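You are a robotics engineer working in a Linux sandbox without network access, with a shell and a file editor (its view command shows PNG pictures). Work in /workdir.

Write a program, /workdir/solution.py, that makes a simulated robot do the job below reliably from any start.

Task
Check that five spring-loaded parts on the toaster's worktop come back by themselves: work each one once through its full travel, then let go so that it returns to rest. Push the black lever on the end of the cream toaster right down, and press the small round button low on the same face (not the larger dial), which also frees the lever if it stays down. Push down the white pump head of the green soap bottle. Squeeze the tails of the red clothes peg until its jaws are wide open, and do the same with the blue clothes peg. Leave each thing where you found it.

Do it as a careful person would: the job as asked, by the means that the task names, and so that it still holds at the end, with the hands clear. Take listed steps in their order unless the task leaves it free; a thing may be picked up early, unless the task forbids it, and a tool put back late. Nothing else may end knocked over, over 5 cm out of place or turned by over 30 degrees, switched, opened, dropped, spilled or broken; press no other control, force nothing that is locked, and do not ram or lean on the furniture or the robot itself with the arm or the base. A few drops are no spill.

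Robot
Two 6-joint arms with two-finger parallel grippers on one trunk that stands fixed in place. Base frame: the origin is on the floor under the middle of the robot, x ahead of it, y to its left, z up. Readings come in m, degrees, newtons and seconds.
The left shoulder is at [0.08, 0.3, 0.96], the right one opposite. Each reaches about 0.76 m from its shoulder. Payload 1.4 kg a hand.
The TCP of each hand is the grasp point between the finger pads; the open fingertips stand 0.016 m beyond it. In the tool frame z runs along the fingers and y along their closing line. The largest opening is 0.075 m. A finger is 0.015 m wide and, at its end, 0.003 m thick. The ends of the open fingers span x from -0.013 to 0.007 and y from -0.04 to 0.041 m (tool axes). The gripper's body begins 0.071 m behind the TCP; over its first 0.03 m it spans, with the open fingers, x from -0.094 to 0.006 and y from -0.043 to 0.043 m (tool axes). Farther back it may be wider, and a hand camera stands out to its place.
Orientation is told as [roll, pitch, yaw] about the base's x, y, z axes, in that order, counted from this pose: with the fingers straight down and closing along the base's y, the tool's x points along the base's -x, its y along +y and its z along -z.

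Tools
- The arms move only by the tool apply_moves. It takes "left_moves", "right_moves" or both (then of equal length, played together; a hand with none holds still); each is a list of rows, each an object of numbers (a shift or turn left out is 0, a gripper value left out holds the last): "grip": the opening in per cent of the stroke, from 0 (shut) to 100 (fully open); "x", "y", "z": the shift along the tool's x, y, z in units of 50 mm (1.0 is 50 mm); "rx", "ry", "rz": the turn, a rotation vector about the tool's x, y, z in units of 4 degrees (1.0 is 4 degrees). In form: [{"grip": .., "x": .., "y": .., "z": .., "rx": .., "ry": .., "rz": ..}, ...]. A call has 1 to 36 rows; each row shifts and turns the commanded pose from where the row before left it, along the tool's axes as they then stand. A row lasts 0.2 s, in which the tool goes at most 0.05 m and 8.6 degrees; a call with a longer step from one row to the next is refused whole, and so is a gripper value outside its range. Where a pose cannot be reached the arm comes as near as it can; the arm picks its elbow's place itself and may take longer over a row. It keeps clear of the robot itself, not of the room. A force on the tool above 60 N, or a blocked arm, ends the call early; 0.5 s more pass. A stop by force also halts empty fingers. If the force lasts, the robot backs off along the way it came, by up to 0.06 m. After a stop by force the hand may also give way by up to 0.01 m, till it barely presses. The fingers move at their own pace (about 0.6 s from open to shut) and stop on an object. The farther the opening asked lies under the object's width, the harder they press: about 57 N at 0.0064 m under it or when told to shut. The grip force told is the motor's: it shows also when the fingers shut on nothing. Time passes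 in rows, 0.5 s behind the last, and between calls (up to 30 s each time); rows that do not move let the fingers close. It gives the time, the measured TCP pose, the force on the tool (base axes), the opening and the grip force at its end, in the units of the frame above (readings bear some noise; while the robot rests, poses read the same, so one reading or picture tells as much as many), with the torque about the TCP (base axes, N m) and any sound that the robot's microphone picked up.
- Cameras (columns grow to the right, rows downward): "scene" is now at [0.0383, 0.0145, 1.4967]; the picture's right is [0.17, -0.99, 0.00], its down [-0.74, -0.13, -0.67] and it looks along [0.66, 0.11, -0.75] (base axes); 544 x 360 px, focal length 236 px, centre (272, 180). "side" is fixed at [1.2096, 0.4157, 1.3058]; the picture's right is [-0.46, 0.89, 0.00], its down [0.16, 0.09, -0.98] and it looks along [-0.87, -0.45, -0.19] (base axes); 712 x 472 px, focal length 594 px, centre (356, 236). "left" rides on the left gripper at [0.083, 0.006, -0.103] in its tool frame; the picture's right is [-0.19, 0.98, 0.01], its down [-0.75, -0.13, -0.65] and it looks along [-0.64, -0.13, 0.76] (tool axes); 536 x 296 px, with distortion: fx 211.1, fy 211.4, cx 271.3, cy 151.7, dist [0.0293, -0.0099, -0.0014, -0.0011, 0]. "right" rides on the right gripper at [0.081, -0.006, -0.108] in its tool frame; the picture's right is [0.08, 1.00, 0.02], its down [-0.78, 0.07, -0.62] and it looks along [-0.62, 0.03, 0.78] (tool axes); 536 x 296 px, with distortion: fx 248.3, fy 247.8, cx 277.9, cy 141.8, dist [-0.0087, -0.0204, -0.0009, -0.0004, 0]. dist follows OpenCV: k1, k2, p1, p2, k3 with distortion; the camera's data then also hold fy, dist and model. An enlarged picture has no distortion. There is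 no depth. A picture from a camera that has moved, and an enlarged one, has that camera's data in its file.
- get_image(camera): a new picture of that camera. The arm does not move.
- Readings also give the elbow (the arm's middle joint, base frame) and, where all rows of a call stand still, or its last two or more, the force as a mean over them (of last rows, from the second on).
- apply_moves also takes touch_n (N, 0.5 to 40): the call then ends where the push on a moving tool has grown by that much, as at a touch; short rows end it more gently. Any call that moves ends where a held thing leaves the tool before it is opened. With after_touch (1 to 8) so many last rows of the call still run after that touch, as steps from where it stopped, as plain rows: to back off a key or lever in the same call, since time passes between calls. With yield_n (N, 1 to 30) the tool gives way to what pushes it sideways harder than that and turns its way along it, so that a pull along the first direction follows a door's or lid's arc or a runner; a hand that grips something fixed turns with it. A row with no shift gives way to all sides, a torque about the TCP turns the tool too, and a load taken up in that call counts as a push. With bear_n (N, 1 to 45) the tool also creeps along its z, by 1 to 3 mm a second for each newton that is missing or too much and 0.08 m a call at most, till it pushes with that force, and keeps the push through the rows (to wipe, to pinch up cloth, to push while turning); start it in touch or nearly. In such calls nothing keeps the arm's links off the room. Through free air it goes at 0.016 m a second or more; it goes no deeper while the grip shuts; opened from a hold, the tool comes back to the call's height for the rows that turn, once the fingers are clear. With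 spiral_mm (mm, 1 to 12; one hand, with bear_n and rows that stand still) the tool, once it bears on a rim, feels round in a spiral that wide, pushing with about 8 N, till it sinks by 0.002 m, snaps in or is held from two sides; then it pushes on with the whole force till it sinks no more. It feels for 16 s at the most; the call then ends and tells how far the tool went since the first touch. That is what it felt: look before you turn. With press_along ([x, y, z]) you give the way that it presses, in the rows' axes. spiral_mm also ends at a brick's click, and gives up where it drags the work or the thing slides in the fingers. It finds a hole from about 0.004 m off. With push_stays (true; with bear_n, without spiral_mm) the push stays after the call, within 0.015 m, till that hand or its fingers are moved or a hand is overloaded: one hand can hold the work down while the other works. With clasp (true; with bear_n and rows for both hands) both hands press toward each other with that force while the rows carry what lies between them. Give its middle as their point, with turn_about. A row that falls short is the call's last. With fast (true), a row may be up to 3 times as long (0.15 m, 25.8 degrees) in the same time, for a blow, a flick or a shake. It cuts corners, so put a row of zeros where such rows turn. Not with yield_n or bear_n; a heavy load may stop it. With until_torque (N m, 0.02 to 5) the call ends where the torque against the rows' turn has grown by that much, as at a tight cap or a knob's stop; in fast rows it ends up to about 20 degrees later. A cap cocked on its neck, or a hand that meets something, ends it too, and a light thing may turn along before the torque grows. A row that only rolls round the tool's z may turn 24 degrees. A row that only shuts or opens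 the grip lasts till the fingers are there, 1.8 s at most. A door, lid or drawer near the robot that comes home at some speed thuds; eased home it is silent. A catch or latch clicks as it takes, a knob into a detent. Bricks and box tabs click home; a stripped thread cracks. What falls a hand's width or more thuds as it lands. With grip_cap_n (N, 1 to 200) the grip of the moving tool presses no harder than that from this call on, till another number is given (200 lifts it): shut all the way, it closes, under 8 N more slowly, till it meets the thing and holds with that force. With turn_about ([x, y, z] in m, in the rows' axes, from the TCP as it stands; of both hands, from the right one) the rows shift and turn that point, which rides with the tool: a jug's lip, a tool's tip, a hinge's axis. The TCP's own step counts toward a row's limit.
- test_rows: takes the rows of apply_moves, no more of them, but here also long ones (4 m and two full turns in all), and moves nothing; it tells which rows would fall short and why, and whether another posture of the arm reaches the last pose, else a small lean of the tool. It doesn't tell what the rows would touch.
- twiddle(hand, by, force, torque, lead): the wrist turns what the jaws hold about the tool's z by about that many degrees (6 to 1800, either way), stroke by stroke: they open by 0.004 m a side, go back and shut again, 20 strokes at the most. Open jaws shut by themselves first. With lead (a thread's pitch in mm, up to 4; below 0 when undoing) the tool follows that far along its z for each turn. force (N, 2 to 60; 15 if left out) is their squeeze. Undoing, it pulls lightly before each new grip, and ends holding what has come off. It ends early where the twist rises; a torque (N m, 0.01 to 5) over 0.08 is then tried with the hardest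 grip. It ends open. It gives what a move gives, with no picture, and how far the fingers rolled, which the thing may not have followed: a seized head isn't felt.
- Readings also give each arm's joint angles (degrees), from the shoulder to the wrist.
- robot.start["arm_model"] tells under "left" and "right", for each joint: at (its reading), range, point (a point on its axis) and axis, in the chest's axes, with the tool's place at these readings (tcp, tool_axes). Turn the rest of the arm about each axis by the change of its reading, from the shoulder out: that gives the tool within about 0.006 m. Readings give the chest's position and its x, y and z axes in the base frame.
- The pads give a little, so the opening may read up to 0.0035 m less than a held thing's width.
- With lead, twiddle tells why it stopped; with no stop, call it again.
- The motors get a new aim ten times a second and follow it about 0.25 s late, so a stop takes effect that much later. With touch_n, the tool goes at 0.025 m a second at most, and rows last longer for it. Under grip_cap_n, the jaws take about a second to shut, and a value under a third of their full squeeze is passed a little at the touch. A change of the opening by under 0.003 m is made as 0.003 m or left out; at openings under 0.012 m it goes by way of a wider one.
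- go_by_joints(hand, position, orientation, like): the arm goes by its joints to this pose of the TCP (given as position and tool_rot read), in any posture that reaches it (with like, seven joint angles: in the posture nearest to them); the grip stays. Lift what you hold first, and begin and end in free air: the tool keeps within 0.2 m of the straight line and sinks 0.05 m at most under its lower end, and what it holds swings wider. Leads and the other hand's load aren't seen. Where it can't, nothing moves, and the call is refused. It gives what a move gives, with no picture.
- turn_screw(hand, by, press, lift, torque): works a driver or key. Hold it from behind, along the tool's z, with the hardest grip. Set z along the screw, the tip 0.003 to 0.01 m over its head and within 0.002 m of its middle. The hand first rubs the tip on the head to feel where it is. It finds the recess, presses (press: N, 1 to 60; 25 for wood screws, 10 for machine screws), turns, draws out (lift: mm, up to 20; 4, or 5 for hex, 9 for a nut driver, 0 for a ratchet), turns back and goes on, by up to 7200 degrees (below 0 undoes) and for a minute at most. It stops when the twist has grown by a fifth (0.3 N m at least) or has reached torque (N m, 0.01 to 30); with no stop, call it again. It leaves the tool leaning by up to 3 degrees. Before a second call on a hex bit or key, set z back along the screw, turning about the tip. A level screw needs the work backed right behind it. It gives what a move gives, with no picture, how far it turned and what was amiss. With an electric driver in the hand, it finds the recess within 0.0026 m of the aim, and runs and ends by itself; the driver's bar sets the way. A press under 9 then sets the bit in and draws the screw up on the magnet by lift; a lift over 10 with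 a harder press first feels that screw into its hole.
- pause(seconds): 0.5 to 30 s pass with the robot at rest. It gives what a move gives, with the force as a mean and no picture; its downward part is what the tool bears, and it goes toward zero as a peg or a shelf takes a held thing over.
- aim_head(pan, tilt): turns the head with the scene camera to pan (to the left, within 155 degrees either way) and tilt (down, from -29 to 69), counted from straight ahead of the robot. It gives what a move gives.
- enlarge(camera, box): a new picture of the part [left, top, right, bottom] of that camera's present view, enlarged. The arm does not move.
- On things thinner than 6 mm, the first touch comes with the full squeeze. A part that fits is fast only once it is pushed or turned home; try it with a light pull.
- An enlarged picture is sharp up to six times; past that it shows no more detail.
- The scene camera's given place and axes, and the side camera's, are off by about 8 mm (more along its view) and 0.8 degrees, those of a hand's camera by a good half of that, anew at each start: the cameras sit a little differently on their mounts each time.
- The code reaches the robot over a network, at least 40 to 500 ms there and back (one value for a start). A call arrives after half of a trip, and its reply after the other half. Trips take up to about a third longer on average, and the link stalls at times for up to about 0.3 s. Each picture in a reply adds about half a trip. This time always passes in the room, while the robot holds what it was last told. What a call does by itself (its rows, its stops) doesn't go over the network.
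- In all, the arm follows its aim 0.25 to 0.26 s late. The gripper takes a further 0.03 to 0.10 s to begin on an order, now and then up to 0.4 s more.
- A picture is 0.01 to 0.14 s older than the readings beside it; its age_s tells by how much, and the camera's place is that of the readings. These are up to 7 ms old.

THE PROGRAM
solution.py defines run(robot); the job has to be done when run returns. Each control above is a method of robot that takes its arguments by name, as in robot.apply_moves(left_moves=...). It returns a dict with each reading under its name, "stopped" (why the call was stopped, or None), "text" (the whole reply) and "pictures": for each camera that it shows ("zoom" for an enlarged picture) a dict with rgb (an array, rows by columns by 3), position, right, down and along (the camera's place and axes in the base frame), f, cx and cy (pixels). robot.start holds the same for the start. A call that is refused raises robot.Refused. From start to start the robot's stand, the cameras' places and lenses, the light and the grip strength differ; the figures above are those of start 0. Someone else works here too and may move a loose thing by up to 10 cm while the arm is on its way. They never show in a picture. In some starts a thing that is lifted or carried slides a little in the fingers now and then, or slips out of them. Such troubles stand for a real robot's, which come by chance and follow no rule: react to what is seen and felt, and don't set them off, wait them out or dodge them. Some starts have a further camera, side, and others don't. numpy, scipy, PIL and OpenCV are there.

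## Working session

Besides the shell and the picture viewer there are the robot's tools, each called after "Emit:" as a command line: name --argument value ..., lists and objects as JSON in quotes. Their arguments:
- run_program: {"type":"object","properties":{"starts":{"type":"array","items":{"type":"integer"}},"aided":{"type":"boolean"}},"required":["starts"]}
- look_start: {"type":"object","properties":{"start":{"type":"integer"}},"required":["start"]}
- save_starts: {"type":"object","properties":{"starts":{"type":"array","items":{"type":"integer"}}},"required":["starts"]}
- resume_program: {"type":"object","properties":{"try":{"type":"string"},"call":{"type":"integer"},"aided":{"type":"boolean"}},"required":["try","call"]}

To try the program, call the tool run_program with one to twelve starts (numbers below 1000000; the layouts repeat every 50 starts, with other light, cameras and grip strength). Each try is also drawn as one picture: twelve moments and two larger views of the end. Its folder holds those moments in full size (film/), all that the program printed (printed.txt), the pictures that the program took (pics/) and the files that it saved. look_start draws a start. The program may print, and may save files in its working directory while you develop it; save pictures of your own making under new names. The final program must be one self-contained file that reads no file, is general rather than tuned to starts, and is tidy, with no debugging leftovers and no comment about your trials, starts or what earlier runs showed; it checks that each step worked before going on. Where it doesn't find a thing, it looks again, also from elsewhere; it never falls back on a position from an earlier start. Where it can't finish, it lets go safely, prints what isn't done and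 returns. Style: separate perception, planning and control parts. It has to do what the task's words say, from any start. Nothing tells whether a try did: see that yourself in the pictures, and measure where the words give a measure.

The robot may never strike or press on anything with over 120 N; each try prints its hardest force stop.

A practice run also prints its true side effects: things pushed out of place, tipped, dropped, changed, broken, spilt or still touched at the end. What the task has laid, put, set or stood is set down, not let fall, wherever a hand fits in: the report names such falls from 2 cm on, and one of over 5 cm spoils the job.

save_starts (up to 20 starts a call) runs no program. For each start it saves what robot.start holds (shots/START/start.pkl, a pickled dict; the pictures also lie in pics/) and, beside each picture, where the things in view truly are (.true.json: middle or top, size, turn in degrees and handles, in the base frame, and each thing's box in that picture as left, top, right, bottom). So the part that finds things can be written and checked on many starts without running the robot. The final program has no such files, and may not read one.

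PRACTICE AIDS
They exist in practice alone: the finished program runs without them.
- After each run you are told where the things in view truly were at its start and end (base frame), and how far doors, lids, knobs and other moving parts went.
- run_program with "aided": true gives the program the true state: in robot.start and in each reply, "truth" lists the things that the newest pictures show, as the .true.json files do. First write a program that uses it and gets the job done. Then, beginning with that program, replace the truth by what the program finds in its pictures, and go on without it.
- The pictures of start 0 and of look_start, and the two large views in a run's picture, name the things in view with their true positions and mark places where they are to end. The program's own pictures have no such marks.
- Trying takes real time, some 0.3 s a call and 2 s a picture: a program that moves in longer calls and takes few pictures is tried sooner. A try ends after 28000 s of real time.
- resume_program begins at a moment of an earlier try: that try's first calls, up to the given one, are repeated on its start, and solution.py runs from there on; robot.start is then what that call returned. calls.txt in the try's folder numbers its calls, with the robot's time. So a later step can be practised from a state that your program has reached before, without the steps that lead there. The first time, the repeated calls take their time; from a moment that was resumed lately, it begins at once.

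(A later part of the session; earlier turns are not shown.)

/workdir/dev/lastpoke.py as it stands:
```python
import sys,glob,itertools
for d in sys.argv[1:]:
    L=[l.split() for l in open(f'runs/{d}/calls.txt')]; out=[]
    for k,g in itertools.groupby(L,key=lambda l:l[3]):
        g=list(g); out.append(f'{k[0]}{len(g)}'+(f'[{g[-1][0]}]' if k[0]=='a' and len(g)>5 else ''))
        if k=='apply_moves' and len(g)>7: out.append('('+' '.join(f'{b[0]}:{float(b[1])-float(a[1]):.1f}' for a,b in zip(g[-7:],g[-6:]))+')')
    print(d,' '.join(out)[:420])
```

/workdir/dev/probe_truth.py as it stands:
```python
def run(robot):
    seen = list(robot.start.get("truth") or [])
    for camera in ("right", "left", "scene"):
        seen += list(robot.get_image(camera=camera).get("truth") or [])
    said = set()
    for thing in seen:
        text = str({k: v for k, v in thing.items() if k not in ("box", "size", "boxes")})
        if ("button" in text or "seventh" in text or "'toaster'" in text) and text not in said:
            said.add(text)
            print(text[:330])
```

```bash
cd /workdir; python3 dev/lastpoke.py 105_start552762 105_start227925 105_start72733 105_start892177| cut -c1-900
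```

```text
105_start552762 a1 g1 a1 e1 a1 g1 a1 e1 a1 g1 e5 a2 e1 a1 e1 a1 e1 a7[29] e1 a3 e1 a1 e1 a1 e1 a4 g1 e5 a2 e1 a1 e1 a1 e1 a10[65] (60:1.2 61:1.2 62:3.0 63:1.4 64:2.2 65:5.2) g1 e8 a2 e1 a1 e1 a1 e1 a2 e1 a1 e1 a1 e1 a1 e2 a1 e1 a3 e1 a1 e1 a4 g1 a3 g1 e8 a2 e1 a1 e1 a1 e1 a1 e1 a13[138] (133:1.4 134:1.7 135:1.3 136:1.4 137:2.2 138:4.4) g1 e8 a2 e1 a1 e1 a1 e1 a13[167] (162:1.4 163:1.4 164:1.4 165:1.6 166:2.0 167:3.3) g1 e13
105_start227925 a1 g1 a1 e1 a1 e1 a1 g1 a1 e1 a1 g1 e5 a2 e1 a1 e1 a1 e1 a9[33] (28:1.7 29:1.9 30:1.5 31:1.6 32:1.6 33:1.6) e1 a1 e1 a1 e1 a4 g1 e5 a2 e1 a1 e1 a1 e1 a1 e1 a1 e1 a1 e1 a9[70] (65:1.4 66:1.4 67:3.2 68:1.6 69:2.2 70:5.4) g1 e8 a2 e1 a1 e1 a1 e1 a2 e1 a1 e1 a4 g1 e8 a2 e1 a1 e1 a1 e1 a1 e1 a1 e1 a1 e1 a1 e1 a13[132] (127:1.6 128:2.5 129:1.5 130:1.6 131:2.2 132:5.4) g1 e8 a2 e1 a1 e1 a1 e1 a1 e1 a15[165] (160:1.6 161:2.1
105_start72733 a1 g1 a1 e1 a1 g1 a1 e1 a1 g1 e5 a2 e1 a1 e1 a1 e1 a10[32] (27:1.7 28:1.3 29:1.5 30:1.7 31:1.3 32:1.7) e1 a5 e1 a5 e1 a1 e1 a4 g1 e5 a2 e1 a1 e1 a1 e1 a13[77] (72:1.3 73:1.3 74:3.2 75:1.5 76:1.9 77:4.9) g1 e5 a2 e1 a1 e1 a1 e1 a6[96] e1 a1 e1 a1 e1 a35[136] (131:1.3 132:1.3 133:3.2 134:1.5 135:2.3 136:4.5) g1 a4 g1 e8 a2 e1 a1 e1 a1 e1 a2 e1 a1 e1 a1 e2 a1 e1 a3 e1 a1 e1 a4 g1 a3 g1 e8 a2 e1 a1 e1 a1 e1 a13[210] (205
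105_start892177 a1 g1 a1 e1 a1 g1 a1 e1 a1 g1 e5 a2 e1 a1 e1 a1 e1 a1 e1 a9[33] (28:1.7 29:1.7 30:1.8 31:1.5 32:1.7 33:1.5) e1 a4 e1 a3 e1 a1 e1 a1 e1 a4 g1 e5 a2 e1 a1 e1 a1 e1 a14[78] (73:1.5 74:1.5 75:3.3 76:1.7 77:2.4 78:4.2) g1 e5 a2 e1 a1 e1 a1 e1 a6[97] e1 a1 e1 a1 e1 a27[129] (124:1.5 125:1.1 126:3.4 127:1.8 128:2.7 129:5.1) g1 a1 g1 a4 g1 e5 a2 e1 a1 e1 a1 e1 a6[155] e1 a1 e1 a1 e1 a33[193] (188:1.5 189:1.6 190:3.3 191:1.7 
```

View /workdir/runs/105_start72733/film.png

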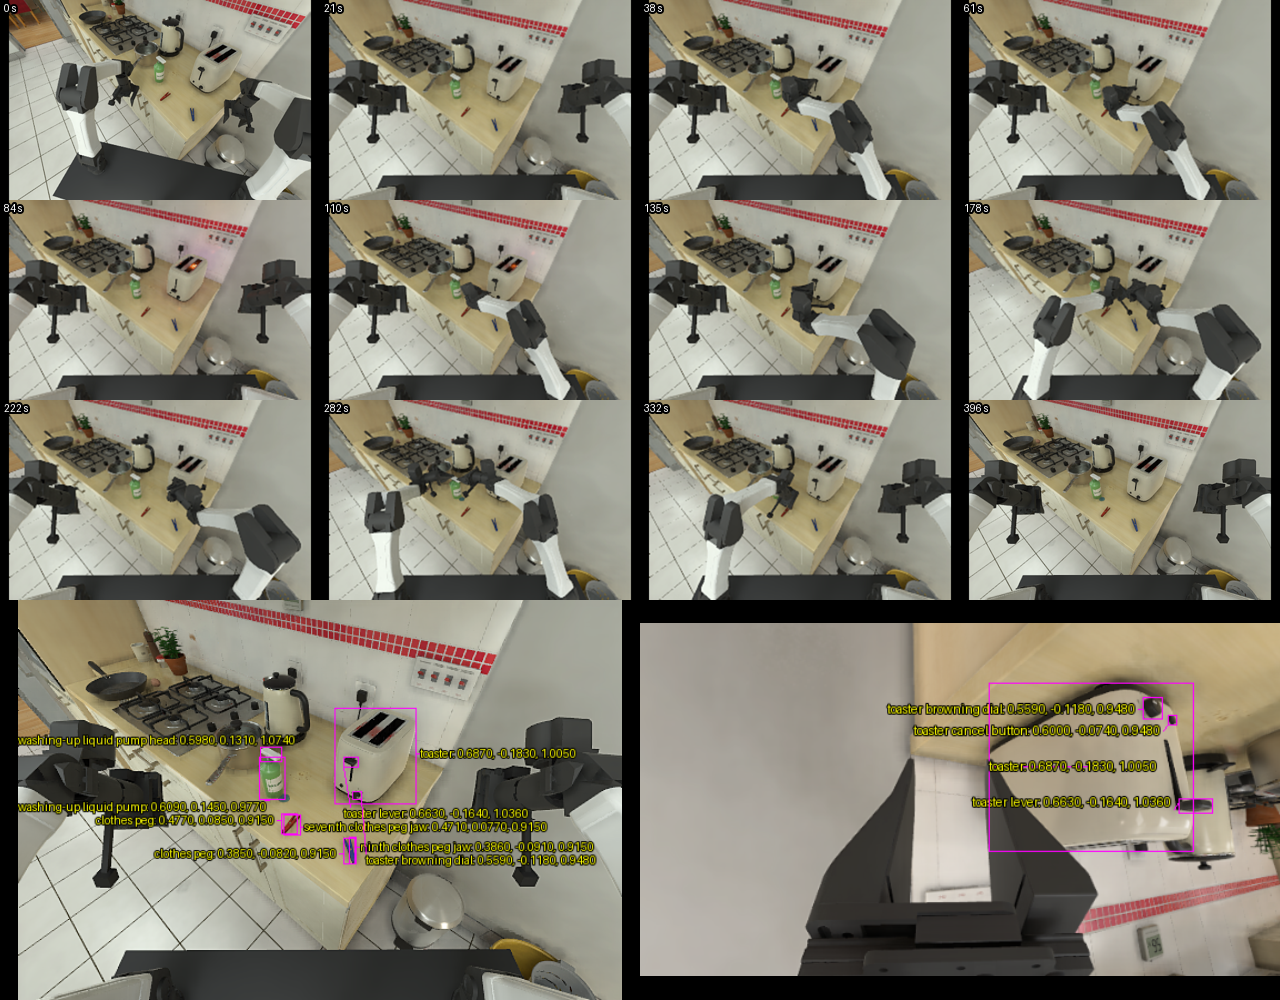

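```bash
cd /workdir && cp dev/probe_truth.py solution.py
```

```text
(no output)
```

Emit:
resume_program --try "105_start552762" --call 61 --aided true

```text
start 552762: the program ran to its end; ended at 82 s after 3 calls; force stops 0; side effects: toaster cancel is still touched; picture: runs/106_start552762/film.png
truly, at the start (base frame, m): toaster lever middle [0.658, -0.139, 1.045], slid to -0.0 (shut 0.0, open 0.076); washing-up liquid pump head middle [0.578, 0.164, 1.083], slid to -0.0 (shut 0.0, open 0.016); seventh clothes peg jaw middle [0.476, 0.11, 0.924], turned to -0.0 degrees (shut 0.0, open 16.0); ninth clothes peg jaw middle [0.426, -0.06, 0.924], turned to -0.0 degrees (shut 0.0, open 16.0); clothes peg middle [0.485, 0.112, 0.924], turned 19.0 degrees; washing-up liquid pump middle [0.592, 0.174, 0.986], turned -55.0 degrees; clothes peg middle [0.425, -0.051, 0.924], turned 106.0 degrees; toaster browning dial middle [0.556, -0.09, 0.957], turned to 100.0 degrees (shut 0.0, open 250.0); toaster middle [0.682, -0.16, 1.014], turned -131.0 degrees; saucepan middle [0.756, 0.319, 0.968], turned -106.0 degrees; baking cupboard right door middle [0.411, 0.106, 0.518], turned to 0.0 degrees (shut 0.0, open 100.0); saucepan lid middle [0.779, 0.399, 1.034], turned -106.0 degrees
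truly, at the end (base frame, m): toaster lever middle [0.658, -0.139, 1.045], slid to -0.0 (shut 0.0, open 0.076); toaster cancel button middle [0.6, -0.048, 0.957], slid to 0.002 (shut 0.0, open 0.002); washing-up liquid pump head middle [0.578, 0.164, 1.083], slid to -0.0 (shut 0.0, open 0.016); seventh clothes peg jaw middle [0.476, 0.11, 0.924], turned to -0.0 degrees (shut 0.0, open 16.0); ninth clothes peg jaw middle [0.426, -0.06, 0.924], turned to -0.0 degrees (shut 0.0, open 16.0); toaster browning dial middle [0.556, -0.09, 0.957], turned to 100.0 degrees (shut 0.0, open 250.0); toaster middle [0.682, -0.16, 1.014], turned -131.0 degrees; clothes peg middle [0.425, -0.051, 0.924], turned 106.0 degrees; clothes peg middle [0.485, 0.112, 0.924], turned 19.0 degrees; washing-up liquid pump middle [0.592, 0.174, 0.986], turned -55.0 degrees; toaster cord middle [0.877, -0.169, 0.952]; kettle switch middle [0.854, 0.171, 0.957], turned to 0.0 degrees (shut 0.0, open 14.0); toaster plug middle [0.936, -0.157, 1.089], turned -131.0 degrees; kettle middle [0.943, 0.126, 1.033], turned -131.0 degrees; kettle base middle [0.963, 0.149, 0.93], turned -131.0 degrees; saucepan lid middle [0.779, 0.399, 1.034], turned -106.0 degrees
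truly, parts that move: toaster lever slides from 0 (shut) to 76 (open) mm: -0 at the start, -0 to 76 on the way, -0 at the end; washing-up liquid pump head slides from 0 (shut) to 16 (open) mm: -0 at the start, -0 to -0 on the way, -0 at the end; seventh clothes peg jaw turns from 0 (shut) to 16 (open) degrees: -0 at the start, -0 to -0 on the way, -0 at the end; ninth clothes peg jaw turns from 0 (shut) to 16 (open) degrees: -0 at the start, -0 to -0 on the way, -0 at the end; toaster browning dial turns from 0 (shut) to 250 (open) degrees: 100 at the start, 100 to 100 on the way, 100 at the end; baking cupboard right door turns from 0 (shut) to 100 (open) degrees: 0 at the start, 0 to 0 on the way, 0 at the end; hood isolator switch turns from 0 (shut) to 50 (open) degrees: 0 at the start, 0 to 0 on the way, 0 at the end; fridge isolator switch turns from 0 (shut) to 50 (open) degrees: 0 at the start, 0 to 0 on the way, 0 at the end
{'name': 'seventh clothes peg jaw', 'centre': [0.476, 0.11, 0.924], 'moves': 'turns', 'axis': [0.0, 0.0, 1.0], 'pivot': [0.48, 0.113, 0.919], 'now': -0.0, 'shut_open': [0.0, 16.0]}
{'name': 'toaster', 'centre': [0.682, -0.16, 1.014], 'yaw': -131.0, 'tilt': 0, 'foot_top_z': [0.919, 1.109]}
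{'name': 'toaster cancel button', 'centre': [0.6, -0.048, 0.957], 'handles': [[0.599, -0.047, 0.957]], 'moves': 'slides', 'axis': [0.75, -0.66, 0.0], 'now': 0.002, 'shut_open': [0.0, 0.002]}
```

Emit:
resume_program --try "105_start227925" --call 66 --aided true

```text
start 227925: the program ran to its end; ended at 103 s after 3 calls; force stops 0; side effects: toaster cancel is still touched; picture: runs/107_start227925/film.png
truly, at the start (base frame, m): toaster lever middle [0.607, -0.232, 1.046], slid to -0.0 (shut 0.0, open 0.076); washing-up liquid pump head middle [0.514, 0.11, 1.083], slid to -0.0 (shut 0.0, open 0.016); seventh clothes peg jaw middle [0.527, 0.023, 0.925], turned to -0.0 degrees (shut 0.0, open 16.0); ninth clothes peg jaw middle [0.382, -0.127, 0.925], turned to -0.0 degrees (shut 0.0, open 16.0); washing-up liquid pump middle [0.53, 0.118, 0.987], turned -63.0 degrees; toaster browning dial middle [0.509, -0.174, 0.957], turned to 100.0 degrees (shut 0.0, open 250.0); clothes peg middle [0.392, -0.126, 0.925], turned 12.0 degrees; clothes peg middle [0.534, 0.029, 0.925], turned 44.0 degrees; toaster middle [0.628, -0.255, 1.014], turned -136.0 degrees; saucepan middle [0.723, 0.303, 0.968], turned 174.0 degrees; saucepan lid middle [0.805, 0.294, 1.035], turned 174.0 degrees; hood isolator switch middle [0.651, -0.48, 1.215], turned to 0.0 degrees (shut 0.0, open 50.0); fridge isolator switch middle [0.68, -0.452, 1.215], turned to 0.0 degrees (shut 0.0, open 50.0)
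truly, at the end (base frame, m): toaster lever middle [0.607, -0.232, 1.046], slid to -0.0 (shut 0.0, open 0.076); toaster cancel button middle [0.557, -0.136, 0.957], slid to 0.002 (shut 0.0, open 0.002); washing-up liquid pump head middle [0.514, 0.11, 1.083], slid to -0.0 (shut 0.0, open 0.016); seventh clothes peg jaw middle [0.527, 0.023, 0.925], turned to -0.0 degrees (shut 0.0, open 16.0); ninth clothes peg jaw middle [0.382, -0.127, 0.925], turned to -0.0 degrees (shut 0.0, open 16.0); toaster browning dial middle [0.509, -0.174, 0.957], turned to 100.0 degrees (shut 0.0, open 250.0); clothes peg middle [0.534, 0.029, 0.925], turned 44.0 degrees; clothes peg middle [0.392, -0.126, 0.925], turned 12.0 degrees; toaster middle [0.628, -0.255, 1.014], turned -136.0 degrees; washing-up liquid pump middle [0.53, 0.118, 0.987], turned -63.0 degrees; toaster cord middle [0.822, -0.28, 0.953]; kettle switch middle [0.829, 0.06, 0.957], turned to 0.0 degrees (shut 0.0, open 14.0); toaster plug middle [0.882, -0.274, 1.089], turned -136.0 degrees; kettle middle [0.913, 0.007, 1.033], turned -136.0 degrees; kettle base middle [0.935, 0.029, 0.931], turned -136.0 degrees; dishwasher isolator switch middle [0.737, -0.397, 1.215], turned to 0.0 degrees (shut 0.0, open 50.0)
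truly, parts that move: toaster lever slides from 0 (shut) to 76 (open) mm: -0 at the start, -0 to 76 on the way, -0 at the end; washing-up liquid pump head slides from 0 (shut) to 16 (open) mm: -0 at the start, -0 to -0 on the way, -0 at the end; seventh clothes peg jaw turns from 0 (shut) to 16 (open) degrees: -0 at the start, -0 to -0 on the way, -0 at the end; ninth clothes peg jaw turns from 0 (shut) to 16 (open) degrees: -0 at the start, -0 to -0 on the way, -0 at the end; toaster browning dial turns from 0 (shut) to 250 (open) degrees: 100 at the start, 100 to 100 on the way, 100 at the end; hood isolator switch turns from 0 (shut) to 50 (open) degrees: 0 at the start, 0 to 0 on the way, 0 at the end; fridge isolator switch turns from 0 (shut) to 50 (open) degrees: 0 at the start, 0 to 0 on the way, 0 at the end; oven isolator switch turns from 0 (shut) to 50 (open) degrees: 0 at the start, 0 to 0 on the way, 0 at the end
{'name': 'seventh clothes peg jaw', 'centre': [0.527, 0.023, 0.925], 'moves': 'turns', 'axis': [0.0, 0.0, 1.0], 'pivot': [0.529, 0.027, 0.919], 'now': -0.0, 'shut_open': [0.0, 16.0]}
{'name': 'toaster', 'centre': [0.628, -0.255, 1.014], 'yaw': -136.0, 'tilt': 0, 'foot_top_z': [0.919, 1.109]}
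{'name': 'toaster cancel button', 'centre': [0.557, -0.136, 0.957], 'handles': [[0.555, -0.135, 0.957]], 'moves': 'slides', 'axis': [0.69, -0.72, 0.0], 'now': 0.002, 'shut_open': [0.0, 0.002]}
```

```bash
cd /workdir && cp solution_final_v14.py solution.py && md5sum solution.py runs/105_start72733/solution.py && grep -n "truth\|open(\|pickle\|import " solution.py
```

```text
47bcba35d8144a184931dca152080fd6  solution.py
47bcba35d8144a184931dca152080fd6  runs/105_start72733/solution.py
9:import copy
10:import itertools
11:from dataclasses import dataclass
13:import cv2
14:import numpy as np
15:from scipy.linalg import block_diag
16:from scipy.spatial.distance import cdist
17:from scipy.spatial.transform import Rotation
```

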